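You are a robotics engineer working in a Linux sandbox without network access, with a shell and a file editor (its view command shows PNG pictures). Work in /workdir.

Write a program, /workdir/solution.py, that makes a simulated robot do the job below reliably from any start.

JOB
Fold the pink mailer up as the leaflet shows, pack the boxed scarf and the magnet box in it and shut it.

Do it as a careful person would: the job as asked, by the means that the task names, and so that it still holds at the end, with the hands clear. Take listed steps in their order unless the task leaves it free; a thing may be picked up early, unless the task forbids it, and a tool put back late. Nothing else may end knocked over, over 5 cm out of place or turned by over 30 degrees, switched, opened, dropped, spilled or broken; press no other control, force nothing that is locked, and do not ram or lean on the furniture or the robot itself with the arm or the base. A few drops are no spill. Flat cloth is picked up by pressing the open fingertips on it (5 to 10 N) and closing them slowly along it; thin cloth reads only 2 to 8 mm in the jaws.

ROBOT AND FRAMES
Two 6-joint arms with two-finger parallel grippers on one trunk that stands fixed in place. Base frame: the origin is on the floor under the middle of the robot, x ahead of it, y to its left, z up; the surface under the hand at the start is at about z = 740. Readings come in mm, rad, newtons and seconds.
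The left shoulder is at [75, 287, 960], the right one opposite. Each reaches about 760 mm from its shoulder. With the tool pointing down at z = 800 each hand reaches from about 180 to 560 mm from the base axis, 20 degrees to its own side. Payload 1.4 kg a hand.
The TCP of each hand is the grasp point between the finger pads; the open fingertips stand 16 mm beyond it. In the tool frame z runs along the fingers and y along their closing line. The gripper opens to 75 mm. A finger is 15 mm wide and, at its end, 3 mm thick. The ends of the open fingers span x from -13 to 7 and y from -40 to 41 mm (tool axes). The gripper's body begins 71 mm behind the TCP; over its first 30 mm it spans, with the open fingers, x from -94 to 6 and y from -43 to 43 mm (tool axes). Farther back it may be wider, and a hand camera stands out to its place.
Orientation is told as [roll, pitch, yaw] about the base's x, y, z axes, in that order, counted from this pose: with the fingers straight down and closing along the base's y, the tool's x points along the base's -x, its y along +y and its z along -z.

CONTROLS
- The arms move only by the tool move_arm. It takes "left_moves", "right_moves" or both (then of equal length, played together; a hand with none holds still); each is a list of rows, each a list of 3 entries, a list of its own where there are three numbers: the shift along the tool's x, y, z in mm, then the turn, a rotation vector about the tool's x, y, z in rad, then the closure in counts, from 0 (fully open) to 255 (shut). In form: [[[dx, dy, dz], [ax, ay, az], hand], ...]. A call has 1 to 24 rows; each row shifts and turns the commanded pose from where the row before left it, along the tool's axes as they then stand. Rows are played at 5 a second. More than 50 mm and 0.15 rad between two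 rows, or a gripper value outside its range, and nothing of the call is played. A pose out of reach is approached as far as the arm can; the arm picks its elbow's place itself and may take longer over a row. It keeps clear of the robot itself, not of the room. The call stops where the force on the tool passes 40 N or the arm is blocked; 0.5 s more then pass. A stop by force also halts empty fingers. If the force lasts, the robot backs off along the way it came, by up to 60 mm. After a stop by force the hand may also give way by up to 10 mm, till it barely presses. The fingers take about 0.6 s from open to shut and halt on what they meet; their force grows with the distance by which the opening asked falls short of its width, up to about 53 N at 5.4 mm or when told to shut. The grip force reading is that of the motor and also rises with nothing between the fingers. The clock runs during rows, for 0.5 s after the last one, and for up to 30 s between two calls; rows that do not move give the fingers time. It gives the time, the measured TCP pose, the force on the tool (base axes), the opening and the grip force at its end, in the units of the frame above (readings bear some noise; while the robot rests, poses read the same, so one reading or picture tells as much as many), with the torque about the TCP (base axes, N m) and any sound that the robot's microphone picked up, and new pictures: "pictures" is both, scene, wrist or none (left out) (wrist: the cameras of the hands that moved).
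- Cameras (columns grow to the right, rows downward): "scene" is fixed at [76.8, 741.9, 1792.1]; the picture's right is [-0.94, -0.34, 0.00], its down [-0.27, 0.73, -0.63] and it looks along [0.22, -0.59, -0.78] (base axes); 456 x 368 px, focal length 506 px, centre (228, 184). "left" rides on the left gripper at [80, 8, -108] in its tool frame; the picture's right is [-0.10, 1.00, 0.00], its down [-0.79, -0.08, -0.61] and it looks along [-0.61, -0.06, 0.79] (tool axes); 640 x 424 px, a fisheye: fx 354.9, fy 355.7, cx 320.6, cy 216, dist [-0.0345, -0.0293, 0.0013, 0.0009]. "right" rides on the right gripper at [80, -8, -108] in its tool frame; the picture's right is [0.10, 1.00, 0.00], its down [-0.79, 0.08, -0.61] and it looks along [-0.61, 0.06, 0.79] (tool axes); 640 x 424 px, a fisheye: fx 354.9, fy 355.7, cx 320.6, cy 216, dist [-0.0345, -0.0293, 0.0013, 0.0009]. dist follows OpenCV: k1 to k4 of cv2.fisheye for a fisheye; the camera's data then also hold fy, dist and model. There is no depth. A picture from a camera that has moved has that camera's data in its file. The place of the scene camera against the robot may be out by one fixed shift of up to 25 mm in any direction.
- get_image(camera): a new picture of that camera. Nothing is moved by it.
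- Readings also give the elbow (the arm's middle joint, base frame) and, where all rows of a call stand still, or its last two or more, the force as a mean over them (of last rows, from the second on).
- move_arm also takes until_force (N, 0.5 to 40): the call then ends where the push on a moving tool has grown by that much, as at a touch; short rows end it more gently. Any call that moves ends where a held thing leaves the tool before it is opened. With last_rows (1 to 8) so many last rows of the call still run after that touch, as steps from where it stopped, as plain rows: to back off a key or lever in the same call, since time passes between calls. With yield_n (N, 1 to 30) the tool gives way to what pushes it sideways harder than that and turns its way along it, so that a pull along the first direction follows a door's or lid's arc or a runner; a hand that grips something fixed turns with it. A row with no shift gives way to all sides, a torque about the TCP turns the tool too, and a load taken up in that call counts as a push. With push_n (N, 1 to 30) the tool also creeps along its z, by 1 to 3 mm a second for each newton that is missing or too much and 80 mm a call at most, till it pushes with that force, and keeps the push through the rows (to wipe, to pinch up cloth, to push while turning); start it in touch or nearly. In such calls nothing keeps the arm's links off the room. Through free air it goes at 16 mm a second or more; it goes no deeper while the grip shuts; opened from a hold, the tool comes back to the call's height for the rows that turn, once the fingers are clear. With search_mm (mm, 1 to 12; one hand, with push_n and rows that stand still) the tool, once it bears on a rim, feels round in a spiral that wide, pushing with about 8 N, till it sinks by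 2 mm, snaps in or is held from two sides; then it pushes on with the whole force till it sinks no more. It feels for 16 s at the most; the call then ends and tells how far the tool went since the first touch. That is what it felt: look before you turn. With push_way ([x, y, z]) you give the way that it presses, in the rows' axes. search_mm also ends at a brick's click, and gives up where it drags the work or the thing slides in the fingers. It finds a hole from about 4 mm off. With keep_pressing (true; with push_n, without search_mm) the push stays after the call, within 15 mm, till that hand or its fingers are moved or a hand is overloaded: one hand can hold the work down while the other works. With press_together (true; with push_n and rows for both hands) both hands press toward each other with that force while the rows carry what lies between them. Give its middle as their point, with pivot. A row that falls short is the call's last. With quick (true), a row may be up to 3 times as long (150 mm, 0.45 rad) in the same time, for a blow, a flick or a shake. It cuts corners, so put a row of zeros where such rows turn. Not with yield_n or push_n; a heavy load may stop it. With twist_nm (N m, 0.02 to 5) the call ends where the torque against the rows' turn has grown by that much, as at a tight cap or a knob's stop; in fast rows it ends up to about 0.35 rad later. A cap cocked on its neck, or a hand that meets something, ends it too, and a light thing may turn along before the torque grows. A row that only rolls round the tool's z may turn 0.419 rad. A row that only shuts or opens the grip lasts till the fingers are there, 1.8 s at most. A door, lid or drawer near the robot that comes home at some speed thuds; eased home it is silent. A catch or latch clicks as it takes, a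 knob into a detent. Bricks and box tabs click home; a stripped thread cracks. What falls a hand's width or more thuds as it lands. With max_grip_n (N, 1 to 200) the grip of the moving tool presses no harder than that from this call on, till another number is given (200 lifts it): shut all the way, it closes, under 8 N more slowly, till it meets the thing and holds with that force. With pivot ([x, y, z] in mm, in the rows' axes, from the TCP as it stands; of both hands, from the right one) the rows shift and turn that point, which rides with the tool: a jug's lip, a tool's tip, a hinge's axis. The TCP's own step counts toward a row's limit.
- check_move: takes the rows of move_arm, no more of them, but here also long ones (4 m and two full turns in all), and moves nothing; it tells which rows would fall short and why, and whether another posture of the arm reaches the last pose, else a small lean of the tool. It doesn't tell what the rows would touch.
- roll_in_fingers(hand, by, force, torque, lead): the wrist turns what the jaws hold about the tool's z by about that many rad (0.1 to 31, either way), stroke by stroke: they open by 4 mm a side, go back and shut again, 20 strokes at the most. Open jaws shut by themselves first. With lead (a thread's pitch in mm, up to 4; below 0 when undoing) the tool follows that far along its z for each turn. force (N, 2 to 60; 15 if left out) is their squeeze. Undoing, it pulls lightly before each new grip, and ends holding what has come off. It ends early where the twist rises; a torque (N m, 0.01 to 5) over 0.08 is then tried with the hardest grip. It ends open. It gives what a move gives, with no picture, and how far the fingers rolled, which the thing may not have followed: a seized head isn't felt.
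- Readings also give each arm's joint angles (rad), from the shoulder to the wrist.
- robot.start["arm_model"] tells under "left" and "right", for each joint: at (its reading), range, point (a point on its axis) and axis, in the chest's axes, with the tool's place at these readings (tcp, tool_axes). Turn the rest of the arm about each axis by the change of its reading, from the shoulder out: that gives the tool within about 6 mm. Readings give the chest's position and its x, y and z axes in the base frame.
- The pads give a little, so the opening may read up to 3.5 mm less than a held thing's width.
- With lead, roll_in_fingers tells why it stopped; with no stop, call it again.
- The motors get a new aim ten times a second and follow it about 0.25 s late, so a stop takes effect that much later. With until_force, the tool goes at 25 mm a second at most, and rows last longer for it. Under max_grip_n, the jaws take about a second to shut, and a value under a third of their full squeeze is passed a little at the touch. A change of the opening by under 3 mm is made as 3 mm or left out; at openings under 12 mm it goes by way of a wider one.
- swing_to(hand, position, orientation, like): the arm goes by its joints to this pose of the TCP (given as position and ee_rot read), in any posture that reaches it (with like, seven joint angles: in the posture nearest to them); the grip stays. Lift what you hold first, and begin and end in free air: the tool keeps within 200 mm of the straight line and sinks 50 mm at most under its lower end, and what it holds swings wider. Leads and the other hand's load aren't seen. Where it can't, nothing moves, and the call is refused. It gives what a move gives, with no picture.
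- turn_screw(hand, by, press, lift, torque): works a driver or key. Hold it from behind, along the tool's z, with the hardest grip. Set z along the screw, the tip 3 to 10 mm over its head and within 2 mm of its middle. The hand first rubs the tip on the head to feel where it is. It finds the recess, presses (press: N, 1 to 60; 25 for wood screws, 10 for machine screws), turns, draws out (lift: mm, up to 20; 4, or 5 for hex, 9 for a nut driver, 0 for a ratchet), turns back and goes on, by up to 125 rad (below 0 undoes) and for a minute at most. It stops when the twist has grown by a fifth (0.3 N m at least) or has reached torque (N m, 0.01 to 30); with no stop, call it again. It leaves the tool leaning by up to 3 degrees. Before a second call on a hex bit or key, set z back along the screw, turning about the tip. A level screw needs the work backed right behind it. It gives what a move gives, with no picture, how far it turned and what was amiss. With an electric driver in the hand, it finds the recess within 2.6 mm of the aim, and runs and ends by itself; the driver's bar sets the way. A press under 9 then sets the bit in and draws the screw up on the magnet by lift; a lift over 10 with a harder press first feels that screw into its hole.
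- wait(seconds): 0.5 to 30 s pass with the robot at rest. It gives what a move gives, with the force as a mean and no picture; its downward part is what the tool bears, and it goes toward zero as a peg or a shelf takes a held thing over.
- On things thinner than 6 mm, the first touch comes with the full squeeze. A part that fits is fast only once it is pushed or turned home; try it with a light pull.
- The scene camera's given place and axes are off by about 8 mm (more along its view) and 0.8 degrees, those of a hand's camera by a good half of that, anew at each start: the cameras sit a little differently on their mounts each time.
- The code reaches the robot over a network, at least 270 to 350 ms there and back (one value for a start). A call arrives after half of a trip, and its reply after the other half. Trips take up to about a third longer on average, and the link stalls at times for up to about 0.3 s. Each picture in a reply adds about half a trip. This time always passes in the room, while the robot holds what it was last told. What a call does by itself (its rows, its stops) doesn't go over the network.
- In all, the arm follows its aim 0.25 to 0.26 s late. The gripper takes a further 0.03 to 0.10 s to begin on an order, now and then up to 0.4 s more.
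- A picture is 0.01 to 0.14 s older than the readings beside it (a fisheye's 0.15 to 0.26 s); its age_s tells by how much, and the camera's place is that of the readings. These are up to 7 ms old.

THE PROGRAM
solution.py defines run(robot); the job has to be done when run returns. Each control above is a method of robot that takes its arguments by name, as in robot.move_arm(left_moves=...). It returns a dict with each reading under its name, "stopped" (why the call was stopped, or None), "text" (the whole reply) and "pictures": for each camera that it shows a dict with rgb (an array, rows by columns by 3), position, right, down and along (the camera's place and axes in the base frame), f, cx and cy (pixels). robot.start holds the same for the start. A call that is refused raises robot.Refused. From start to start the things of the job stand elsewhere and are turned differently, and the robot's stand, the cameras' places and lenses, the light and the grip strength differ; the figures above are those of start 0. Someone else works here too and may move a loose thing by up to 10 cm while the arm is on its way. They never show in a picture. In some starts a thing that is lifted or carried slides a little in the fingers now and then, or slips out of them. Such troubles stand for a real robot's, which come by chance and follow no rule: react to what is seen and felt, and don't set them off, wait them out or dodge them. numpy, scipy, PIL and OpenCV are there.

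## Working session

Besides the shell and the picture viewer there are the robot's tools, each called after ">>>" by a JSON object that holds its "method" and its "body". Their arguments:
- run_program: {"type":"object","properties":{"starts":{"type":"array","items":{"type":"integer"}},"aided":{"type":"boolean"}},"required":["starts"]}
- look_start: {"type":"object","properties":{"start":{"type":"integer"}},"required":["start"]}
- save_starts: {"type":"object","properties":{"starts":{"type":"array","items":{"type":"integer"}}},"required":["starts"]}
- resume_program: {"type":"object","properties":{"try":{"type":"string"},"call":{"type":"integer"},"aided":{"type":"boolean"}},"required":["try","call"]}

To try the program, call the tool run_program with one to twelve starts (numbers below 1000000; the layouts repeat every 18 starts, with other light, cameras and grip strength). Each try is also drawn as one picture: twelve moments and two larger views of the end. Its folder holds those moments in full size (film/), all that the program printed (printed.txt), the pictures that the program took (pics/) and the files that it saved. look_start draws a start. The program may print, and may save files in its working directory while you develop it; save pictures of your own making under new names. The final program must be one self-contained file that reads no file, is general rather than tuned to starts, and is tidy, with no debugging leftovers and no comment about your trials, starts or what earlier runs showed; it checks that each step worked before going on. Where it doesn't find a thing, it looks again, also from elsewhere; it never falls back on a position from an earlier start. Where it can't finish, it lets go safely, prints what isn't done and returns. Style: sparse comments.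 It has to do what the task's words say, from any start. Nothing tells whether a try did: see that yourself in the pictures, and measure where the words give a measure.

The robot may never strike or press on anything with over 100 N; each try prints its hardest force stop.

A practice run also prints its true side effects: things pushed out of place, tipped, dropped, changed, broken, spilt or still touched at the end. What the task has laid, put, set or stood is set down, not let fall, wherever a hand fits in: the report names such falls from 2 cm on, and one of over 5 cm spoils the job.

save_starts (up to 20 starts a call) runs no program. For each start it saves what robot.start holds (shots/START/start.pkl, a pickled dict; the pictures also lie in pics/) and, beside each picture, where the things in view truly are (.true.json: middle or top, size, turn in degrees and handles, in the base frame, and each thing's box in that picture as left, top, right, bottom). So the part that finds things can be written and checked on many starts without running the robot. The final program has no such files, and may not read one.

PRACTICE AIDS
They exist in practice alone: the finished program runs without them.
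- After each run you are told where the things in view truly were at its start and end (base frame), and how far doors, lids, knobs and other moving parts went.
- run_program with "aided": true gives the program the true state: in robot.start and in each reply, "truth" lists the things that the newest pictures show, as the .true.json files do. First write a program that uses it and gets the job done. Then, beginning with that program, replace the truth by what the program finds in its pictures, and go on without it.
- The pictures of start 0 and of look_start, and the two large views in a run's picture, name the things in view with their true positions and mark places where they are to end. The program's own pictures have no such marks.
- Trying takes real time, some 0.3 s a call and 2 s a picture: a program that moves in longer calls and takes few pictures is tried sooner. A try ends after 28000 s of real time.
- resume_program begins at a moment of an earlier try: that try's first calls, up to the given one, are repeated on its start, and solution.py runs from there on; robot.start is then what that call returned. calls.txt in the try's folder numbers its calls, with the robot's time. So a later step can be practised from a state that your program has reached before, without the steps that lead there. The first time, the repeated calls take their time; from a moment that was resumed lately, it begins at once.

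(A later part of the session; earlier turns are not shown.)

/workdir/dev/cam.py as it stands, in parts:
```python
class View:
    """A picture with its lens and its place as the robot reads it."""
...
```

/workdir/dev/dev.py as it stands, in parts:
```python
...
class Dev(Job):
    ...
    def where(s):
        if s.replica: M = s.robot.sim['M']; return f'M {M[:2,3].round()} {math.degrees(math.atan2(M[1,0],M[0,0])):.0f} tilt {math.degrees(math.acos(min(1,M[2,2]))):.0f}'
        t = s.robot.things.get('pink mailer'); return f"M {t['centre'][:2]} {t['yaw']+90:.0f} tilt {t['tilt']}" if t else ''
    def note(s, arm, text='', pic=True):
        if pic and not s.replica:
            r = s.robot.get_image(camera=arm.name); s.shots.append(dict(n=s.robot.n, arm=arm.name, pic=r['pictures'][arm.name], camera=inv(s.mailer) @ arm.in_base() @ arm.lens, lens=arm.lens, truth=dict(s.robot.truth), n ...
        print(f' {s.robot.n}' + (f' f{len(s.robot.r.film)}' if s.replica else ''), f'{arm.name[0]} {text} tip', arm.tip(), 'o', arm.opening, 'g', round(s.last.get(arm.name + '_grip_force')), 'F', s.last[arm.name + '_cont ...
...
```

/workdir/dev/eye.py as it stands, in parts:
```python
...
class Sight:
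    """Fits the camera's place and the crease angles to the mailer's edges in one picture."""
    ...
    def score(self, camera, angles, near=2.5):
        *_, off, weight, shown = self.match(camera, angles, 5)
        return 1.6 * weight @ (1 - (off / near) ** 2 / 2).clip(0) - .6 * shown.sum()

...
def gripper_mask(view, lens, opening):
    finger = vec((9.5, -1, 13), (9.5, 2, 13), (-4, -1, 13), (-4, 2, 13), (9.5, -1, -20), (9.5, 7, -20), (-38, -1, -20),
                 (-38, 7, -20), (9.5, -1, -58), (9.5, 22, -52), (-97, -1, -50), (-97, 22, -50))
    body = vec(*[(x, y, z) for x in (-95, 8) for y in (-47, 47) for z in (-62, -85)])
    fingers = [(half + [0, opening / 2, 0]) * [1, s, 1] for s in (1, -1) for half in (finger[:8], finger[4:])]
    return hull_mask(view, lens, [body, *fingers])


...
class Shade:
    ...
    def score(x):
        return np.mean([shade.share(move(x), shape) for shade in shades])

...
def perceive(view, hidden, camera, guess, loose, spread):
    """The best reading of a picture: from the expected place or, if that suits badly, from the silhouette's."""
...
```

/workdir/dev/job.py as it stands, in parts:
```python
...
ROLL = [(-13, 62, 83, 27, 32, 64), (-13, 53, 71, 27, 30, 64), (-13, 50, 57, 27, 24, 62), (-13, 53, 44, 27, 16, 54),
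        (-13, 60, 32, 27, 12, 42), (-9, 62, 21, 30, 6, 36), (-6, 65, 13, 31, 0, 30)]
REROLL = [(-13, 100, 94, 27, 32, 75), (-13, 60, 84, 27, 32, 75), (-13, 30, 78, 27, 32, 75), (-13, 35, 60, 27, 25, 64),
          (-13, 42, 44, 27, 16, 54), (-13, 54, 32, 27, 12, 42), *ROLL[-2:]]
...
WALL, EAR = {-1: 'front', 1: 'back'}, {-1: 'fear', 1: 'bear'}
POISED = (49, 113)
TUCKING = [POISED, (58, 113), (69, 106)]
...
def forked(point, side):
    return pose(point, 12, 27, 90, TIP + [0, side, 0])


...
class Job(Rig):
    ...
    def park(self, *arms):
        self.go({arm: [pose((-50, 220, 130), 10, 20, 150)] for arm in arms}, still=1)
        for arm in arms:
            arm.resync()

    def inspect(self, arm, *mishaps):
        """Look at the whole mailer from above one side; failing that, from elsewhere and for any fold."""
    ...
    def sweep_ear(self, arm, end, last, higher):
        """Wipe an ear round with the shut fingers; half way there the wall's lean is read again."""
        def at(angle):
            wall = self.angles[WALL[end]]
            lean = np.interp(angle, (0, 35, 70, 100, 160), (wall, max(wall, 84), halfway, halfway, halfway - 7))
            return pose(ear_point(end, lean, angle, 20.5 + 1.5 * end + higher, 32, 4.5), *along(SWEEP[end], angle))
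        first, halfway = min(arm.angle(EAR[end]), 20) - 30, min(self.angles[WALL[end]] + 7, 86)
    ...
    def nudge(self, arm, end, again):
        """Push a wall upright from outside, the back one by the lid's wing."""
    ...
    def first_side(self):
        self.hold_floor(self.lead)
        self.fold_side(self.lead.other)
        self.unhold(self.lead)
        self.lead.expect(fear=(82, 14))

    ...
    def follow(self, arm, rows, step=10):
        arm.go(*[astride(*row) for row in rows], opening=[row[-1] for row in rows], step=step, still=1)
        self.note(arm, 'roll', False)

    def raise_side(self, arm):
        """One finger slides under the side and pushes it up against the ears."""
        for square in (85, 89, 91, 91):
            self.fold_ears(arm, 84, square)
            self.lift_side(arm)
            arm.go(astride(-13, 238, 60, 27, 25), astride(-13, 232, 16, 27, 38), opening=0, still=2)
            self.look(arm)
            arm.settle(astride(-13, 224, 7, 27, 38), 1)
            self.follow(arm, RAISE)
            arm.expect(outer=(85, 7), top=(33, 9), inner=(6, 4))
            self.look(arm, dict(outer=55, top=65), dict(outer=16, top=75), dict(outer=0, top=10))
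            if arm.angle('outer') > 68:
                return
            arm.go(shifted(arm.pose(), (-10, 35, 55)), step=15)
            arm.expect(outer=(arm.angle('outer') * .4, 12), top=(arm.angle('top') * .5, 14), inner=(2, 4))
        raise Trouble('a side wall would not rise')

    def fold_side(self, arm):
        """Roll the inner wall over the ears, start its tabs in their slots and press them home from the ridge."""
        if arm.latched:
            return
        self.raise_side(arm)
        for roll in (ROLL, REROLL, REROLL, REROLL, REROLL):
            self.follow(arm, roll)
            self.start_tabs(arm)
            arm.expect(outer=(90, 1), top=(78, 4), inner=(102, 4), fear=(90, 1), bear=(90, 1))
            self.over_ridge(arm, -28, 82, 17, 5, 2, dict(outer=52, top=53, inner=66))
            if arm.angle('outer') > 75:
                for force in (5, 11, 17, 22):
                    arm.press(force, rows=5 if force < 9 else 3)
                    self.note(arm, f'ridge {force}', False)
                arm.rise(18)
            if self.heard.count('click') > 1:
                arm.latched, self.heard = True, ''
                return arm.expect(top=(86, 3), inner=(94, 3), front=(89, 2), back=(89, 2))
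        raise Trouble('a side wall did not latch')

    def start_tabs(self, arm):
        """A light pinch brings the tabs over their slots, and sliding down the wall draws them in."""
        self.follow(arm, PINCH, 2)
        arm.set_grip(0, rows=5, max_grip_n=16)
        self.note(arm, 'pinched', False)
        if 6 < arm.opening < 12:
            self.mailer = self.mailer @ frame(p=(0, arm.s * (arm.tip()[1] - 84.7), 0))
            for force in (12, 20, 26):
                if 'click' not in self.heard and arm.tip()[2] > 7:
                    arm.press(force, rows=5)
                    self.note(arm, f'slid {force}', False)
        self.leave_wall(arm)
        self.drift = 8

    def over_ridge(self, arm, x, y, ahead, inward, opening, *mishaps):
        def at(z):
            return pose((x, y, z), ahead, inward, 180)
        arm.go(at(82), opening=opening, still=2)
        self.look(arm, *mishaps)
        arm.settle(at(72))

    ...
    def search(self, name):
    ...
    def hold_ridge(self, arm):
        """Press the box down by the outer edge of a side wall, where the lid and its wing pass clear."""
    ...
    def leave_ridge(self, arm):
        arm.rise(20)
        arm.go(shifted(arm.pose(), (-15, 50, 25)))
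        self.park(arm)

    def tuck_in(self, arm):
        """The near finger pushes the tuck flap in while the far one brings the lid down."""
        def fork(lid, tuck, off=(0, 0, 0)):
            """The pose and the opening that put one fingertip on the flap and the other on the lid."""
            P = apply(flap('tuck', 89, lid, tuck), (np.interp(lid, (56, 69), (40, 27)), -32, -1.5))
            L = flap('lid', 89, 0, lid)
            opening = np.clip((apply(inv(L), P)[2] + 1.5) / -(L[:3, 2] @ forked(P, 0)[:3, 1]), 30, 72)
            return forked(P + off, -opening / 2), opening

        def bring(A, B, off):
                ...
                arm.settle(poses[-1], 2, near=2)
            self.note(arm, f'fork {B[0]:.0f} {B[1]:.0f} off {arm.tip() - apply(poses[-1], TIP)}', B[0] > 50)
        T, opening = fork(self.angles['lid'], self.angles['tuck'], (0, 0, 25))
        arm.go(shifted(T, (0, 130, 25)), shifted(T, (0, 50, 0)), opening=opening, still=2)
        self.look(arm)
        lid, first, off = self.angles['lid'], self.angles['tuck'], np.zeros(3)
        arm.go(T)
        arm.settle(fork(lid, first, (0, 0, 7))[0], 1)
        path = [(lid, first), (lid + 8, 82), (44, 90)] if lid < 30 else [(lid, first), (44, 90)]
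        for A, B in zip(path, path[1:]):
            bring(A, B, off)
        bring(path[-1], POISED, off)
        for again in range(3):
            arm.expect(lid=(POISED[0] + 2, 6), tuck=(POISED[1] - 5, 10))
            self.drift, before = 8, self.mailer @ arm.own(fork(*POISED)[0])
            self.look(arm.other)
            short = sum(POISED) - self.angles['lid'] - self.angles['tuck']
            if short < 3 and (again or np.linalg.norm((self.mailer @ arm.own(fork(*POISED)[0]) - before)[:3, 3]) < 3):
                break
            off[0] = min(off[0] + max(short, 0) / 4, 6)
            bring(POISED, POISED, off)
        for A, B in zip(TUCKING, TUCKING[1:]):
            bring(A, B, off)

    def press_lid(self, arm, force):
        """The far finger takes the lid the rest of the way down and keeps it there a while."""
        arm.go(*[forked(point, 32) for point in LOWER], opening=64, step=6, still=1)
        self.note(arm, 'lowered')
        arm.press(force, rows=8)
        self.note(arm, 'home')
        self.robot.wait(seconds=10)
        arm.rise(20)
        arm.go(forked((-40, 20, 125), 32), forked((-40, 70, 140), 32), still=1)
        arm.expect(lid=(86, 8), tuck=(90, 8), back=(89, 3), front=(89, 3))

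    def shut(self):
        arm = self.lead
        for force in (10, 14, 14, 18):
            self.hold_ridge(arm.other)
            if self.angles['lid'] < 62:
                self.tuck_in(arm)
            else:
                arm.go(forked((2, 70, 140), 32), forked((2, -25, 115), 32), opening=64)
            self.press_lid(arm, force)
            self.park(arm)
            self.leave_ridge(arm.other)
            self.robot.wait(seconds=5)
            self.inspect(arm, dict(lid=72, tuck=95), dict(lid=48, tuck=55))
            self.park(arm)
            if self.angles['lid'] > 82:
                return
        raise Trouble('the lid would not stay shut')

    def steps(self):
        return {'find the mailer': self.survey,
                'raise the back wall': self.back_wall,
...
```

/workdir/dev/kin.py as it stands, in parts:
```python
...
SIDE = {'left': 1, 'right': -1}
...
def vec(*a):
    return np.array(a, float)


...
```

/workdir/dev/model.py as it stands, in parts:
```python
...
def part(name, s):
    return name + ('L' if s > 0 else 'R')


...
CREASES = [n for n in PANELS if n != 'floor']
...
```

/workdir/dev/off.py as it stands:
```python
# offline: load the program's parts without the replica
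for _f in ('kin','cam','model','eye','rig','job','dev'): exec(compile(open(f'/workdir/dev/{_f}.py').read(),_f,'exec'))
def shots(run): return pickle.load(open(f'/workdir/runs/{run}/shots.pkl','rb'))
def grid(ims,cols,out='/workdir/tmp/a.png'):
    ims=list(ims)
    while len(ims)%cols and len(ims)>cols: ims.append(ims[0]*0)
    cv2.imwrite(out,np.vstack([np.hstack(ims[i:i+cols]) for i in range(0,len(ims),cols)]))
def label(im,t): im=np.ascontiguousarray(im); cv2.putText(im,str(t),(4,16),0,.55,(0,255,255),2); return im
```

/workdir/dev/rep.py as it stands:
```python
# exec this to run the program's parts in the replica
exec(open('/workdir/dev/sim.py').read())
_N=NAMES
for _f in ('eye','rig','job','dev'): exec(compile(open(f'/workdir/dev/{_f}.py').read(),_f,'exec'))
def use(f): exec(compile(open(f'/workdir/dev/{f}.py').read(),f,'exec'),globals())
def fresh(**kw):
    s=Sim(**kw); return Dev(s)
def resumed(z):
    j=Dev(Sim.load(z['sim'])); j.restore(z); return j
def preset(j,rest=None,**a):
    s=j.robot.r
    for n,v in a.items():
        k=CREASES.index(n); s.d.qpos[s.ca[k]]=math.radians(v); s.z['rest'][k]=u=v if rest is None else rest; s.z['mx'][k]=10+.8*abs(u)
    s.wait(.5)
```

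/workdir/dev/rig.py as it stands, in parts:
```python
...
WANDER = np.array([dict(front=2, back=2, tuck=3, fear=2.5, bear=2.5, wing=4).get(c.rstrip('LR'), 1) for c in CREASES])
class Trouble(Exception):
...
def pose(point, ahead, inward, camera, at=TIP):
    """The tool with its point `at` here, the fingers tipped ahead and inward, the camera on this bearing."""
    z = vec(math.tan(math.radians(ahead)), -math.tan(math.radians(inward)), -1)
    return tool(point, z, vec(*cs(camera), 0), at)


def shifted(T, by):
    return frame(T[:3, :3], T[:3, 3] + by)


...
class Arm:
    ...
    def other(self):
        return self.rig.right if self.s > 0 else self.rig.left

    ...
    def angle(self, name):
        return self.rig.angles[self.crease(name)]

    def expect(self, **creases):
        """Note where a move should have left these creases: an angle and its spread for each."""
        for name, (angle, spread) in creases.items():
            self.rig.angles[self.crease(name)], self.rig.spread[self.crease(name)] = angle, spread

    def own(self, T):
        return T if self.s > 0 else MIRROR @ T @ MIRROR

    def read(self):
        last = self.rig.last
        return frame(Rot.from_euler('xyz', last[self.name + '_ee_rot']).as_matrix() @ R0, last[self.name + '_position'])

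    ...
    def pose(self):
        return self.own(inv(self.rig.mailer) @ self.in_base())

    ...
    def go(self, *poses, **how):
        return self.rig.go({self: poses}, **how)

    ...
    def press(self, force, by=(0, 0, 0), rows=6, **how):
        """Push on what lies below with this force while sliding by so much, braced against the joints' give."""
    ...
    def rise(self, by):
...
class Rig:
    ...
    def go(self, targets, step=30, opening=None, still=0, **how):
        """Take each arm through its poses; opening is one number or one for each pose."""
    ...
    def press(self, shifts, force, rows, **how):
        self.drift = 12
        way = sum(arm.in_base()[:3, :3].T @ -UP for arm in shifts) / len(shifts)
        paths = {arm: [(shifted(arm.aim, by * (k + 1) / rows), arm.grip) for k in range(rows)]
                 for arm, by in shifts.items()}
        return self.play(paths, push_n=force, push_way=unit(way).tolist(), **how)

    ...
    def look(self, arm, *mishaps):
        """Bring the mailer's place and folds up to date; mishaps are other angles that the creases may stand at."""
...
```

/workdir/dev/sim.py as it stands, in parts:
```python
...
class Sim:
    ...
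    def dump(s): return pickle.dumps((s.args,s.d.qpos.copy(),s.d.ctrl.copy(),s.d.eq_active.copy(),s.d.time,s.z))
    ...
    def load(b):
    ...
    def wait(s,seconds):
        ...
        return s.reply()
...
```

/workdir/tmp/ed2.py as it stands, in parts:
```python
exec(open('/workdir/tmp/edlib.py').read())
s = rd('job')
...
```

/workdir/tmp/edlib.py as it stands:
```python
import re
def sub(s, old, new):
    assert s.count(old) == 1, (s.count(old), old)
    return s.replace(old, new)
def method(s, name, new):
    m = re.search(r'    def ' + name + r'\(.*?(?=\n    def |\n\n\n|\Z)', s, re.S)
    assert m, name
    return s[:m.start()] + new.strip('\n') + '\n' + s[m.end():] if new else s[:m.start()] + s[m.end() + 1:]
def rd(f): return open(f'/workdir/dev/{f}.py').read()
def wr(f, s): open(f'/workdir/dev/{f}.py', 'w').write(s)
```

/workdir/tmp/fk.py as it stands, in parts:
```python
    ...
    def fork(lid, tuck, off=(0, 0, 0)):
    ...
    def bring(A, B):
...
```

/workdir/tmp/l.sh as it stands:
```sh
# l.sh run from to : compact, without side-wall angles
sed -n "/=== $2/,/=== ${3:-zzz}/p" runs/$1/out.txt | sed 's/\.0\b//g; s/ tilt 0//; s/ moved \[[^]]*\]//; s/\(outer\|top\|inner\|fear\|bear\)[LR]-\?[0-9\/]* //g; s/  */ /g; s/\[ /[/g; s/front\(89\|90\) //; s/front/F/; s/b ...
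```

```bash
cd /workdir; for f in runs/04[34]_*/out.txt; do echo -n "${f:5:11} "; sed -n '/=== fold_flaps/,$p' $f | grep -E " fork | lowered | home " | python -c "
import sys,re
o=[]
for l in sys.stdin:
    g=lambda k:(re.search(' '+k+r'(-?\d+)',l) or [0,0])[1]
    o.append(f\"{g('lid')}/{g('tuck')}\"+(' z'+re.search(r'tip \[([^]]*)',l)[1].split()[2] if 'home' in l else ''))
print(' '.join(o))"; done | grep /; X="VAR['m']=(((15,44,56,69),(30,42,40,27)),lambda l,f:[(l,f),(l+14,76),(44,90)]); VAR['k']=(((25,44,56,69),(30,42,40,27)),lambda l,f:[(l,f),(l+14,76),(28,92),(44,92)]); VAR['j']=(((10,30,56,69),(30,40,40,27)),lambda l,f:[(l,f),(l+14,76),(28,90),(44,92)])" python tmp/fk.py a m,k,j "[(0,0),(-8,-8),(-8,8),(8,-8),(8,8),(-13,-4),(13,4)]"
```

```text
043_start20 3/75 52/75 59/106 58/106 60/104 66/114 87/92 92/88 z53.5
043_start22 4/73 53/75 59/107 66/111 70/107 77/100 92/88 z51.
043_start23 -6/83 45/88 52/112 58/113 62/119 83/96 92/88 z52.1
043_start25 6/70 53/73 59/102 59/108 65/112 67/112 80/98 92/88 z50.3
043_start26 -2/75 51/80 56/112 54/110 59/109 66/110 84/95 92/88 z52.2
043_start29 -2/80 53/78 60/104 60/116 59/116 59/116 65/116 69/116 83/96 92/88 z53.9
043_start30 -2/75 49/81 53/107 54/114 55/120 58/124 83/96 92/88 z51.3
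043_start33 -5/82 48/86 55/113 58/119 62/122 83/96 92/88 z52.9
043_start34 0/72 52/76 61/96 58/118 52/124 55/129 86/93 92/88 z53.9
043_start35 0/69 52/81 59/112 56/111 59/114 68/110 85/95 92/88 z52.7
044_start24 -5/76 48/88 54/115 51/125 55/129 88/91 92/88 z55.1
044_start37 -5/73 48/86 50/116 45/114 58/108 67/104 88/91 92/88 z52.4
044_start45 -5/79 47/88 54/118 45/119 51/122 63/123 85/94 92/88 z55.4
044_start46 -12/94 -5/73 -6/69 -6/66 -6/65 -7/64 -6/64 -5/64 -5/64 -5/64 z30.4
044_start47 -6/81 45/90 51/114 44/127 43/131 47/135 78/100 91/88 z53.8
044_start48 0/81 50/80 56/110 54/122 52/125 52/131 86/94 92/88 z53.6
044_start49 -4/82 45/95 46/122 42/127 43/131 48/136 91/89 92/88 z56.5
044_start52 -4/78 46/84 53/110 53/111 60/112 64/113 83/96 92/88 z50.6
front89 back89 lid-10 tuck52 fearL90 bearL90 outerL90 topL90 innerL90 wingL95 fearR90 bearR90 outerR90 topR90 innerR90 wingR93
m 0,0: 3/69 51/80
m -8,-8: 10/78 57/70
m -8,8: 2/66 43/77
m 8,-8: 3/72 62/81
m 8,8: -4/66 41/91
m -13,-4: 9/75 52/71
m 13,4: -4/66 46/98
k 0,0: 3/69 30/83 52/81
k -8,-8: 10/78 40/78 58/70
k -8,8: 2/66 25/76 44/78
k 8,-8: 3/72 39/91 64/81
k 8,8: -4/66 20/88 42/92
k -13,-4: 9/75 36/75 53/71
k 13,4: -4/66 22/95 46/100
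j 0,0: 3/69 34/77 51/81
j -8,-8: 10/78 43/72 59/69
j -8,8: 2/66 28/73 43/77
j 8,-8: 3/72 42/82 63/80
j 8,8: -4/66 24/84 41/93
j -13,-4: 9/75 39/71 54/70
j 13,4: -4/66 26/89 46/101
```

```bash
cd /workdir; grep -h "=== shut" runs/04[34]_*/out.txt | grep -o "lid[-0-9]*" | tr '\n' ' '; echo; for r in 47 49 24; do sh tmp/l.sh 044_start$r fold_flaps | sed -n '7,14p' | cut -c1-150; grep -A12 "ridge tip" runs/044_start$r/out.txt | tail -13 | grep look | grep -o "moved [^]]*\]"|tr '\n' ' '; echo; done; python - <<'E'
exec(open('/workdir/dev/off.py').read())
for r in sorted(glob.glob('/workdir/runs/04[34]_*')):
    o=[]
    for z in shots(r.split('/')[-1]):
        if 'fit' in z and z['by'][-1]=='tuck_in' and z['prior']['lid']>30:
            A=dict(zip(CREASES,z['fit']['angles'])); o.append(f"{A['lid']:.0f}/{A['tuck']:.0f}({z['truth']['lid']:.0f}/{z['truth']['tuck']:.0f}) {z['fit']['hits'].sum()/z['fit']['shown'].sum():.2f}")
    if o: print(r[-11:],*o)
E
```

```text
lid92 lid92 lid91 lid92 lid92 lid91 lid91 lid91 lid91 lid92 lid91 lid92 lid91 lid-5 lid91 lid91 lid91 lid92 
 598 r fork 49 113 off [-1.7 0.5 -0.7] tip [-15.2 -31.5 99.5] o 48.2 g 1 F [-3.1,0.6,5] B91 wR95 wL94 lid51 t114 M [410,-13] -1
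 599 l look 114/169 WRONG tip [-7.9 87.5 61.9] B91 wR95 wL94 lid51 t114 M [410,-13] -1 e[413. -12.] -3
 603 r fork 49 113 off [2.4 -1.1 0.6] tip [-11.1 -33.1 100.8] o 48.1 g 1 F [-3.6,-0.4,2.5] B90 wR95 wL94 lid44 t127 M [410,-13] -1
 604 l look 120/165 WRONG t112/127 lid49/44 tip [-8.6 87.6 62.2] B90 wR95 wL94 lid44 t127 M [410,-13] -1 e[416. -14.] -3
 609 r fork 58 113 off [3.9 -1.5 1.3] tip [-11. -33.5 89.1] o 51.4 g 1 F [-3.4,-3.1,3.6] B90 wR95 wL94 lid43 t131 M [410,-14] -1
 614 r fork 69 106 off [7.4 -2.2 2.4] tip [-14.2 -34.2 82.6] o 50.1 g 4 F [0.7,-2.7,1.9] B91 wR95 wL94 lid47 t135 M [410,-14] -1
 616 r lowered tip [-56.3 -10. 67.5] o 65.7 g 2 F [5.8,2.9,1.5] B91 wR95 wL94 lid78 t100 M [390,-23] -14
 618 r home tip [-62.3 -5.1 53.8] o 65.4 g 1 F [0.5,-0.3,12.2] B91 wR95 wL94 lid91 t88 M [390,-23] -14
moved [6.  4.2 8.4] moved [-9.3  1.6  1.4] moved [-1.   0.4  0.2] moved [ 62.6 -23.7   3.8] 
 619 l fork 49 113 off [2.3 -1.9 1. ] tip [-11.2 -33.9 101.2] o 48.5 g 1 F [-3.3,2.4,3.2] B90 wR96 wL94 lid46 t122 M [422,12] 1
 620 r look 80/102 WRONG tip [-7.4 87.6 64.7] B90 wR96 wL94 lid46 t122 M [422,12] 1 e[413. 9.] 2
 624 l fork 49 113 off [3.3 -3.4 1.7] tip [-10.2 -35.4 101.9] o 48.1 g 1 F [-4.7,3.1,1.3] B90 wR96 wL94 lid42 t127 M [423,12] 1
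 625 r look 84/134 WRONG t112/127 lid49/42 tip [-8.4 87.8 62.6] B90 wR96 wL94 lid42 t127 M [423,12] 1 e[416. 10.] 2
 630 l fork 58 113 off [4.8 -2.4 1.8] tip [-10.2 -34.4 89.6] o 51.4 g 2 F [0.1,-0.5,5.3] B90 wR96 wL94 lid43 t131 M [423,12] 1
 ! 631 stopped in row 6 (left hand): the held thing left the tool
 637 l fork 69 106 off [7.8 -3.6 3.3] tip [-13.9 -35.6 83.6] o 48.8 g 4 F [3.2,-0.5,0.4] B91 wR96 wL94 lid48 t136 M [423,13] 1
 639 l lowered tip [-70.7 4.2 59.6] o 64 g 0 F [5,-2.9,-0.5] B91 wR96 wL94 lid91 t89 M [418,16] 4
moved [ 0.9  4.8 11.8] moved [-5.5  0.6  3.5] moved [-1.6  0.4 -0.2] 
 579 l fork 49 113 off [-0.8 -1.1 -1. ] tip [-14.2 -33.1 99.2] o 48.3 g 1 F [-2.3,-1.4,2.5] B90 wR93 lid54 wL95 t115 M [399,13] 1
 580 r look 126/161 WRONG tip [-9. 88.4 64.7] B90 wR93 lid54 wL95 t116 M [399,13] 1 e[401. 10.] 0
 585 l fork 58 113 off [4.9 -1.1 0.9] tip [-10.1 -33.1 88.7] o 51.7 g 2 F [2,-2.8,3.6] B90 wR93 lid51 wL95 t125 M [400,13] 1
 590 l fork 69 106 off [7.9 -2.5 3.2] tip [-13.8 -34.5 83.4] o 48.9 g 4 F [4.6,-3.2,3.2] B91 wR93 lid55 wL95 t129 M [400,13] 1
 592 l lowered tip [-67.1 1. 61.2] o 64.3 g 1 F [4.7,-3.2,0.1] B91 wR93 lid88 wL95 t91 M [400,14] 1
 594 l home tip [-69.1 5.3 55.1] o 64.3 g 0 F [1.9,-3.2,5.7] B91 wR93 lid92 wL95 t88 M [400,14] 1
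 604 l look 186/238 WRONG tip [0.6 187.2 119.5] B91 wR93 lid91 wL95 t89 M [400,15] 2 e[396. 13.] 1
=== shut call 606 t 1164 B91 wR93 lid91 wL95 t89
moved [0.6 0.2 3.4] moved [0.3 0.1 3.2] moved [ 4.5 -2.8  2.7] 
043_start20 59/106(59/106) 0.77 57/107(58/106) 0.75
043_start22 58/108(59/108) 0.79
043_start23 52/113(52/112) 0.82
043_start25 59/100(59/102) 0.77 58/109(59/108) 0.78
043_start26 58/110(56/112) 0.76 56/109(54/110) 0.79
043_start29 61/102(60/104) 0.76 59/114(60/116) 0.78 59/114(59/116) 0.77
043_start30 54/107(53/107) 0.77 55/113(54/114) 0.79
043_start33 55/113(55/113) 0.77
043_start34 61/97(61/97) 0.76 57/118(58/118) 0.83
043_start35 59/113(59/112) 0.69 55/112(56/111) 0.74
044_start24 54/113(54/116) 0.78
044_start37 51/114(50/116) 0.83 47/112(45/113) 0.78
044_start45 54/115(54/119) 0.70 46/115(45/119) 0.72
044_start46 43/108(-6/69) 0.60 45/108(-6/66) 0.61 46/108(-6/65) 0.60
044_start47 51/113(51/114) 0.68 49/112(44/127) 0.73
044_start48 55/110(56/110) 0.84 53/120(53/122) 0.78
044_start49 46/120(46/122) 0.79 49/112(42/127) 0.63
044_start52 53/111(53/110) 0.84 52/112(53/111) 0.90
```

```bash
cd /workdir; cat > tmp/h1.py <<'E'
import sys,os,time
os.environ['OMP_NUM_THREADS']=os.environ['OPENBLAS_NUM_THREADS']='1'
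exec(open('/workdir/dev/off.py').read()); cv2.setNumThreads(1)
f='/workdir/tmp/sweeps.pkl'
if not os.path.exists(f):
    D=[]
    for r in sorted(glob.glob('/workdir/runs/04[34]_*')):
        S=[z for z in shots(r.split('/')[-1]) if 'fit' in z and 'fold_ears' in z['by'] and z['by'][-1]=='inspect' and z['spread']['front']>5 and z['n']<400]
        for z in S[:7]: z['run']=r[-11:]; D.append(z)
    pickle.dump(D,open(f,'wb'))
D=pickle.load(open(f,'rb'))
MOST = np.array([dict(front=92, back=92, outer=92).get(c.rstrip('LR'), 180) for c in CREASES])
def read(self, camera, guess, loose, spread):
    fit = self.fit(camera, guess, loose, spread.clip(0, 8), (30, 20, 12, 8, 5))
    camera, angles = fit['camera'], fit['angles']
    unsure=np.flatnonzero(spread > 5)
    if 'c' in MODE: angles=np.where(angles>MOST,guess,angles)
    order=unsure if 'f' in MODE else unsure[::-1] if 'r' in MODE else sorted(unsure,key=lambda k:-spread[k])
    if '2' in MODE: order=[*order,*[k for k in order if spread[k]>9]]
    for k in order:
        trials = np.tile(angles, (1 + round(spread[k] * 1.6), 1))
        trials[1:, k] = guess[k] + spread[k] * np.linspace(-2.4, 2.4, len(trials) - 1)
        if 'c' in MODE: trials=trials[trials[:,k]<=max(MOST[k],angles[k])]
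        angles = max(trials, key=lambda a: self.score(camera, a) - ((a[k] - guess[k]) / spread[k]) ** 2)
    fit = self.fit(camera, angles, loose, spread, (8, 5, 3, 3), guess)
    return {**fit, 'score': self.score(fit['camera'], fit['angles'], 1.5)}
Sight.read=read
for MODE in sys.argv[1:]:
    t0=time.time(); E=[]; bad=[]
    for z in D:
        v=View(z['pic']); spread=vec(*z['spread'].values()); spread=np.minimum(np.hypot(spread,WANDER),np.maximum(spread,4*WANDER))
        f=Sight(v).read(z['camera'],vec(*z['prior'].values()),max(z['drift'],5),spread); A=dict(zip(CREASES,f['angles'])); s=SIDE[z['arm']]
        e=[A[k]-z['truth'][k] for k in ('front','back',part('fear',s),part('bear',s))]; E.append(e)
        if max(map(abs,e))>6.5: bad.append(f"{z['run'][-2:]}:{z['n']}{np.round(e).astype(int)}")
    E=np.abs(E); print(MODE,len(D),f'{time.time()-t0:.0f}s','mean',E.mean(0).round(2),'>5',(E>5).sum(0),'>10',(E>10).sum(0),*bad,flush=True)
E
python tmp/h1.py; (python tmp/h1.py f fc > tmp/o1.txt & python tmp/h1.py sc fc2 > tmp/o2.txt & wait); cat tmp/o1.txt tmp/o2.txt
```

```text
f 113 44s mean [1.5 0.3 3.9 0.8] >5 [ 9  0 20  0] >10 [ 2  0 18  0] 22:220[  0  -1 -20   0] 23:223[  0  -1 -21   0] 24:174[  0   0 -17   0] 25:183[ -1   0 -22   0] 26:202[ -2   0 -12   0] 26:313[-8  0 -3  0] 29:192[ 1 -1 -7  0] 30:198[  0   0 -23   1] 33:185[  0   0 -25   0] 35:203[  0  -1 -12   0] 24:199[  0   0 -23   1] 32:205[  0   0 -17   0] 32:327[-7  0 -4  0] 36:191[  0   0 -22   0] 36:207[17  1 10  0] 36:374[  1  -1 -14   3] 36:389[ -1   1 -20   4] 37:211[  0   0 -11   0] 37:344[-7  0 -3  2] 41:218[22  0 15  0] 46:198[  5   0 -23   0] 47:182[  0  -1 -22   1] 52:183[  0  -1 -20   0]
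fc 113 44s mean [1.3 0.3 3.6 0.8] >5 [10  0 17  0] >10 [ 0  0 16  0] 22:220[  0  -1 -20   0] 23:223[  0  -1 -22   0] 24:174[  0   0 -17   0] 25:183[ -1   0 -22   0] 26:202[ -2   0 -12   0] 26:313[-8  0 -3  0] 29:192[ 1 -1 -7  0] 30:198[  0   0 -23   1] 30:330[-7  0 -3  0] 33:185[  0   0 -25   0] 35:203[  0  -1 -12   0] 24:199[  0   0 -23   1] 32:205[  0   0 -17   0] 32:327[-7  0 -4  0] 36:191[  0   0 -22   0] 36:374[-7 -2  1  3] 36:389[ -1   1 -20   4] 37:211[  0   0 -11   0] 37:344[-7  0 -3  2] 46:198[ -1   0 -22   0] 47:182[  0  -1 -22   1] 52:183[  0  -1 -20   0]
sc 113 45s mean [1.3 0.3 3.6 0.8] >5 [11  0 17  0] >10 [ 0  0 16  0] 22:220[  0  -1 -20   0] 23:223[  0  -1 -22   0] 23:349[-8  0 -4  1] 24:174[  0   0 -17   0] 25:183[ -1   0 -22   0] 26:202[ -2   0 -12   0] 26:313[-8  0 -3  0] 29:192[ 1 -1 -7  0] 30:198[  0   0 -23   1] 30:330[-7  0 -3  0] 33:185[  0   0 -25   0] 35:203[  0  -1 -12   0] 24:199[  0   0 -23   1] 32:205[  0   0 -17   0] 32:327[-7  0 -4  0] 36:191[  0   0 -22   0] 36:374[-7 -2  2  3] 36:389[ -1   1 -20   4] 37:211[  0   0 -11   0] 37:344[-7  0 -3  2] 46:198[ -1   0 -22   0] 47:182[  0  -1 -22   1] 52:183[  0  -1 -20   0]
fc2 113 59s mean [1.3 0.3 3.6 0.8] >5 [10  0 17  0] >10 [ 0  0 16  0] 22:220[  0  -1 -20   0] 23:223[  0  -1 -22   0] 24:174[  0   0 -17   0] 25:183[ -1   0 -22   0] 26:202[ -2   0 -12   0] 26:313[-8  0 -3  0] 29:192[ 1 -1 -7  0] 30:198[  0   0 -23   1] 30:330[-7  0 -3  0] 33:185[  0   0 -25   0] 35:203[  0  -1 -12   0] 24:199[  0   0 -23   1] 32:205[  0   0 -17   0] 32:327[-7  0 -4  0] 36:191[  0   0 -22   0] 36:374[-7 -2  1  3] 36:389[ -1   1 -20   4] 37:211[  0   0 -11   0] 37:344[-7  0 -3  2] 46:198[ -1   0 -22   0] 47:182[  0  -1 -22   1] 52:183[  0  -1 -20   0]
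```

```bash
cd /workdir; python - <<'E'
exec(open('/workdir/tmp/edlib.py').read())
s=rd('eye')
s=sub(s,'''        camera, angles = fit['camera'], fit['angles']
        for k in np.flatnonzero(spread > 5):
            trials = np.tile(angles, (1 + round(spread[k] * 1.6), 1))
            trials[1:, k] = guess[k] + spread[k] * np.linspace(-2.4, 2.4, len(trials) - 1)
''','''        camera, angles = fit['camera'], np.where(fit['angles'] > MOST, guess, fit['angles'])
        for k in np.flatnonzero(spread > 5):
            trials = np.tile(angles, (1 + round(spread[k] * 1.6), 1))
            trials[1:, k] = (guess[k] + spread[k] * np.linspace(-2.4, 2.4, len(trials) - 1)).clip(None, MOST[k])
''')
s=sub(s,"MOVES = ","MOST = np.array([92 if c.rstrip('LR') in ('front', 'back', 'outer') else 180 for c in CREASES])\nMOVES = ")
wr('eye',s)
s=rd('job')
s=sub(s,'''        wall = self.angles[WALL[end]]
        first = wall - 10 if end > 0 else wall - 22
''','''        wall = min(self.angles[WALL[end]], 80)
        first = wall - 10 if end > 0 else wall - 22
''')
s=method(s,'fold_ears','''
    def fold_ears(self, arm, square=85, upright=False):
        """Get one side's ears in at right angles and, if asked, the front and back walls upright again."""
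        swept, nudged = [], []
        for tries in range(16):
            self.inspect(arm)
            ears = [end for end in EAR if arm.angle(EAR[end]) < square - swept.count(end)]
            if ears:
                walls = [end for end in ears[:1] if self.angles[WALL[end]] < 76 - tries / 2]
            elif upright and not arm.other.latched:
                walls = [end for end in WALL if end not in nudged or self.angles[WALL[end]] < 84 - tries / 2]
            else:
                walls = [end for end in WALL if upright and self.angles[WALL[end]] < 79]
            walls = [end for end in walls if nudged.count(end) < 2]
            if walls:
                self.nudge(arm, walls[0], nudged.count(walls[0]))
                nudged.append(walls[0])
            elif ears:
                end = ears[0]
                lightly = arm.angle(EAR[end]) > 60 and end not in swept
                self.sweep_ear(arm, end, 135 if lightly else 160, min(2.5 * swept.count(end), 7))
                swept, nudged = swept + [end], [other for other in nudged if other != end]
            else:
                return
        raise Trouble('the ears would not stay folded in')
''')
s=sub(s,"self.fold_ears(arm, 84, square)","self.fold_ears(arm, square, upright=True)")
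s=method(s,'fold_side','''
    def fold_side(self, arm):
        """Roll the inner wall over the ears, start its tabs in their slots and press them home from the ridge."""
        for tries in range(6):
            if arm.latched:
                return
            if arm.angle('inner') < 35:
                self.raise_side(arm)
                self.follow(arm, ROLL)
            else:
                if tries != 1 and not arm.other.latched:
                    self.true_walls(arm)
                self.follow(arm, REROLL)
            self.start_tabs(arm)
            arm.expect(outer=(90, 1), top=(78, 4), inner=(102, 4), fear=(90, 1), bear=(90, 1))
            self.over_ridge(arm, -28, 82, 17, 5, 2, dict(outer=52, top=45, inner=68))
            if arm.angle('outer') > 75:
                for force in (5, 11, 17, 22):
                    arm.press(force, rows=5 if force < 9 else 3)
                    self.note(arm, f'ridge {force}', False)
                arm.rise(18)
            if self.heard.count('click') > 1:
                arm.latched, self.heard = True, ''
                arm.expect(top=(86, 3), inner=(94, 3), front=(89, 2), back=(89, 2))
        if not arm.latched:
            raise Trouble('a side wall did not latch')

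    def true_walls(self, arm):
        """A leaning front or back wall holds its ear in the inner wall's way."""
        self.spread.update(front=8, back=8)
        for end in WALL:
            self.inspect(arm)
            self.nudge(arm, end, 1)
        self.inspect(arm)
''')
s=sub(s,'''(np.interp(lid, (56, 69), (40, 27)), -32, -1.5))''','''(np.interp(lid, (15, 44, 56, 69), (30, 41, 40, 27)), -32, -1.5))''')
s=sub(s,'''        path = [(lid, first), (lid + 8, 82), (44, 90)] if lid < 30 else [(lid, first), (44, 90)]
        for A, B in zip(path, path[1:]):
            bring(A, B, off)
        bring(path[-1], POISED, off)
        for again in range(3):
            arm.expect(lid=(POISED[0] + 2, 6), tuck=(POISED[1] - 5, 10))
            self.drift, before = 8, self.mailer @ arm.own(fork(*POISED)[0])
            self.look(arm.other)
            short = sum(POISED) - self.angles['lid'] - self.angles['tuck']
            if short < 3 and (again or np.linalg.norm((self.mailer @ arm.own(fork(*POISED)[0]) - before)[:3, 3]) < 3):
                break
            off[0] = min(off[0] + max(short, 0) / 4, 6)
            bring(POISED, POISED, off)
        for A, B in zip(TUCKING, TUCKING[1:]):
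            bring(A, B, off)
''','''        path = [(lid, first), *[(lid + 14, max(first, 76))] * int(lid < 25), (44, 90), POISED]
        for A, B in zip(path, path[1:]):
            bring(A, B, off)
        for _ in range(3):
            arm.expect(lid=(POISED[0] + 4, 6), tuck=(POISED[1] - 2, 10))
            self.drift, mailer = 8, self.mailer
            self.look(arm.other, dict(lid=-3, tuck=70))
            self.mailer, short = mailer, sum(POISED) - self.angles['lid'] - self.angles['tuck']
            if self.angles['lid'] < 25:
                arm.go(shifted(arm.pose(), (-45, 0, 10)), shifted(arm.pose(), (-45, 150, 30)))
                return False
            if short < 3:
                break
            off[0] = min(off[0] + short / 3, 9)
            bring(POISED, POISED, off)
        for A, B in zip(TUCKING, TUCKING[1:]):
            bring(A, B, off)
        return True
''')
s=sub(s,'''        """The near finger pushes the tuck flap in while the far one brings the lid down."""''','''        """The near finger pushes the tuck flap in while the far one brings the lid down; False if they miss it."""''')
s=method(s,'shut','''
    def shut(self):
        arm = self.lead
        for force in (10, 14, 14, 18, 18):
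            self.hold_ridge(arm.other)
            ajar = self.angles['lid'] > 62
            if ajar:
                arm.go(forked((2, 70, 140), 32), forked((2, -25, 115), 32), opening=64)
            if ajar or self.tuck_in(arm):
                self.press_lid(arm, force)
            self.park(arm)
            self.leave_ridge(arm.other)
            self.robot.wait(seconds=5)
            arm.expect(lid=(86, 8), tuck=(90, 8), back=(89, 3), front=(89, 3))
            self.inspect(arm, *[dict(lid=lid, tuck=tuck) for lid, tuck in ((72, 95), (48, 55), (20, 60), (-5, 62))])
            self.park(arm)
            if self.angles['lid'] > 82:
                return
        raise Trouble('the lid would not stay shut')
''')
s=sub(s,'''        arm.go(forked((-40, 20, 125), 32), forked((-40, 70, 140), 32), still=1)
        arm.expect(lid=(86, 8), tuck=(90, 8), back=(89, 3), front=(89, 3))
''','''        arm.go(forked((-40, 20, 125), 32), forked((-40, 70, 140), 32), still=1)
''')
wr('job',s)
E
cat > tmp/h2.py <<'E'
exec(open('/workdir/dev/off.py').read())
def redo(z,gs):
    v=View(z['pic']); spread=vec(*z['spread'].values()); spread=np.minimum(np.hypot(spread,WANDER),np.maximum(spread,4*WANDER))
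    hid=gripper_mask(v,z['lens'],z['opening']); out=[]
    for m in ({},*gs):
        f=perceive(v,hid,z['camera'],vec(*{**z['prior'],**m}.values()),max(z['drift'],5),spread); A=dict(zip(CREASES,f['angles']))
        out.append(f"{A['lid']:.0f}/{A['tuck']:.0f}:{f['score']:.0f}")
    print(z['run'],z['n'],f"true {z['truth']['lid']:.0f}/{z['truth']['tuck']:.0f}",*out)
for r in ('044_start46','044_start45','044_start47','044_start49','044_start52','044_start24'):
    S=[dict(z,run=r) for z in shots(r) if 'fit' in z]
    for z in S:
        if z['by'][-1]=='tuck_in' and z['prior']['lid']>30: redo(z,[dict(lid=-3,tuck=70)])
    redo(S[-1],[dict(lid=l,tuck=t) for l,t in ((72, 95), (48, 55), (20, 60), (-5, 62))])
E
python tmp/h2.py
```

```text
044_start46 614 true -6/69 43/108:63 -4/70:101
044_start46 619 true -6/66 45/108:69 -4/66:106
044_start46 622 true -6/65 46/108:64 -3/66:106
044_start46 646 true -5/64 88/88:92 79/93:61 48/55:31 -3/64:164 -5/65:166
044_start45 597 true 54/119 54/115:68 -1/70:38
044_start45 602 true 45/119 46/115:81 -3/70:51
044_start45 626 true 91/88 85/90:113 84/95:99 46/55:-9 20/60:-17 -4/62:-18
044_start47 599 true 51/114 51/113:73 -3/70:53
044_start47 604 true 44/127 49/112:83 -3/70:79
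044_start47 629 true 91/89 88/90:135 88/95:133 50/55:-1 27/60:35 -5/62:-51
044_start49 620 true 46/122 46/120:65 -3/70:44
044_start49 625 true 42/127 49/112:48 -3/70:49
044_start49 652 true 91/88 86/90:104 91/95:112 39/55:-1 26/60:-20 -3/62:-3
044_start52 567 true 53/110 53/111:99 -3/70:55
044_start52 571 true 53/111 52/112:102 -3/70:64
044_start52 595 true 92/88 85/91:118 84/95:104 51/52:5 21/60:-8 -2/62:-4
044_start24 580 true 54/116 54/113:88 -3/70:49
044_start24 604 true 91/89 86/89:135 85/89:128 47/59:5 20/60:10 -2/62:-5
```

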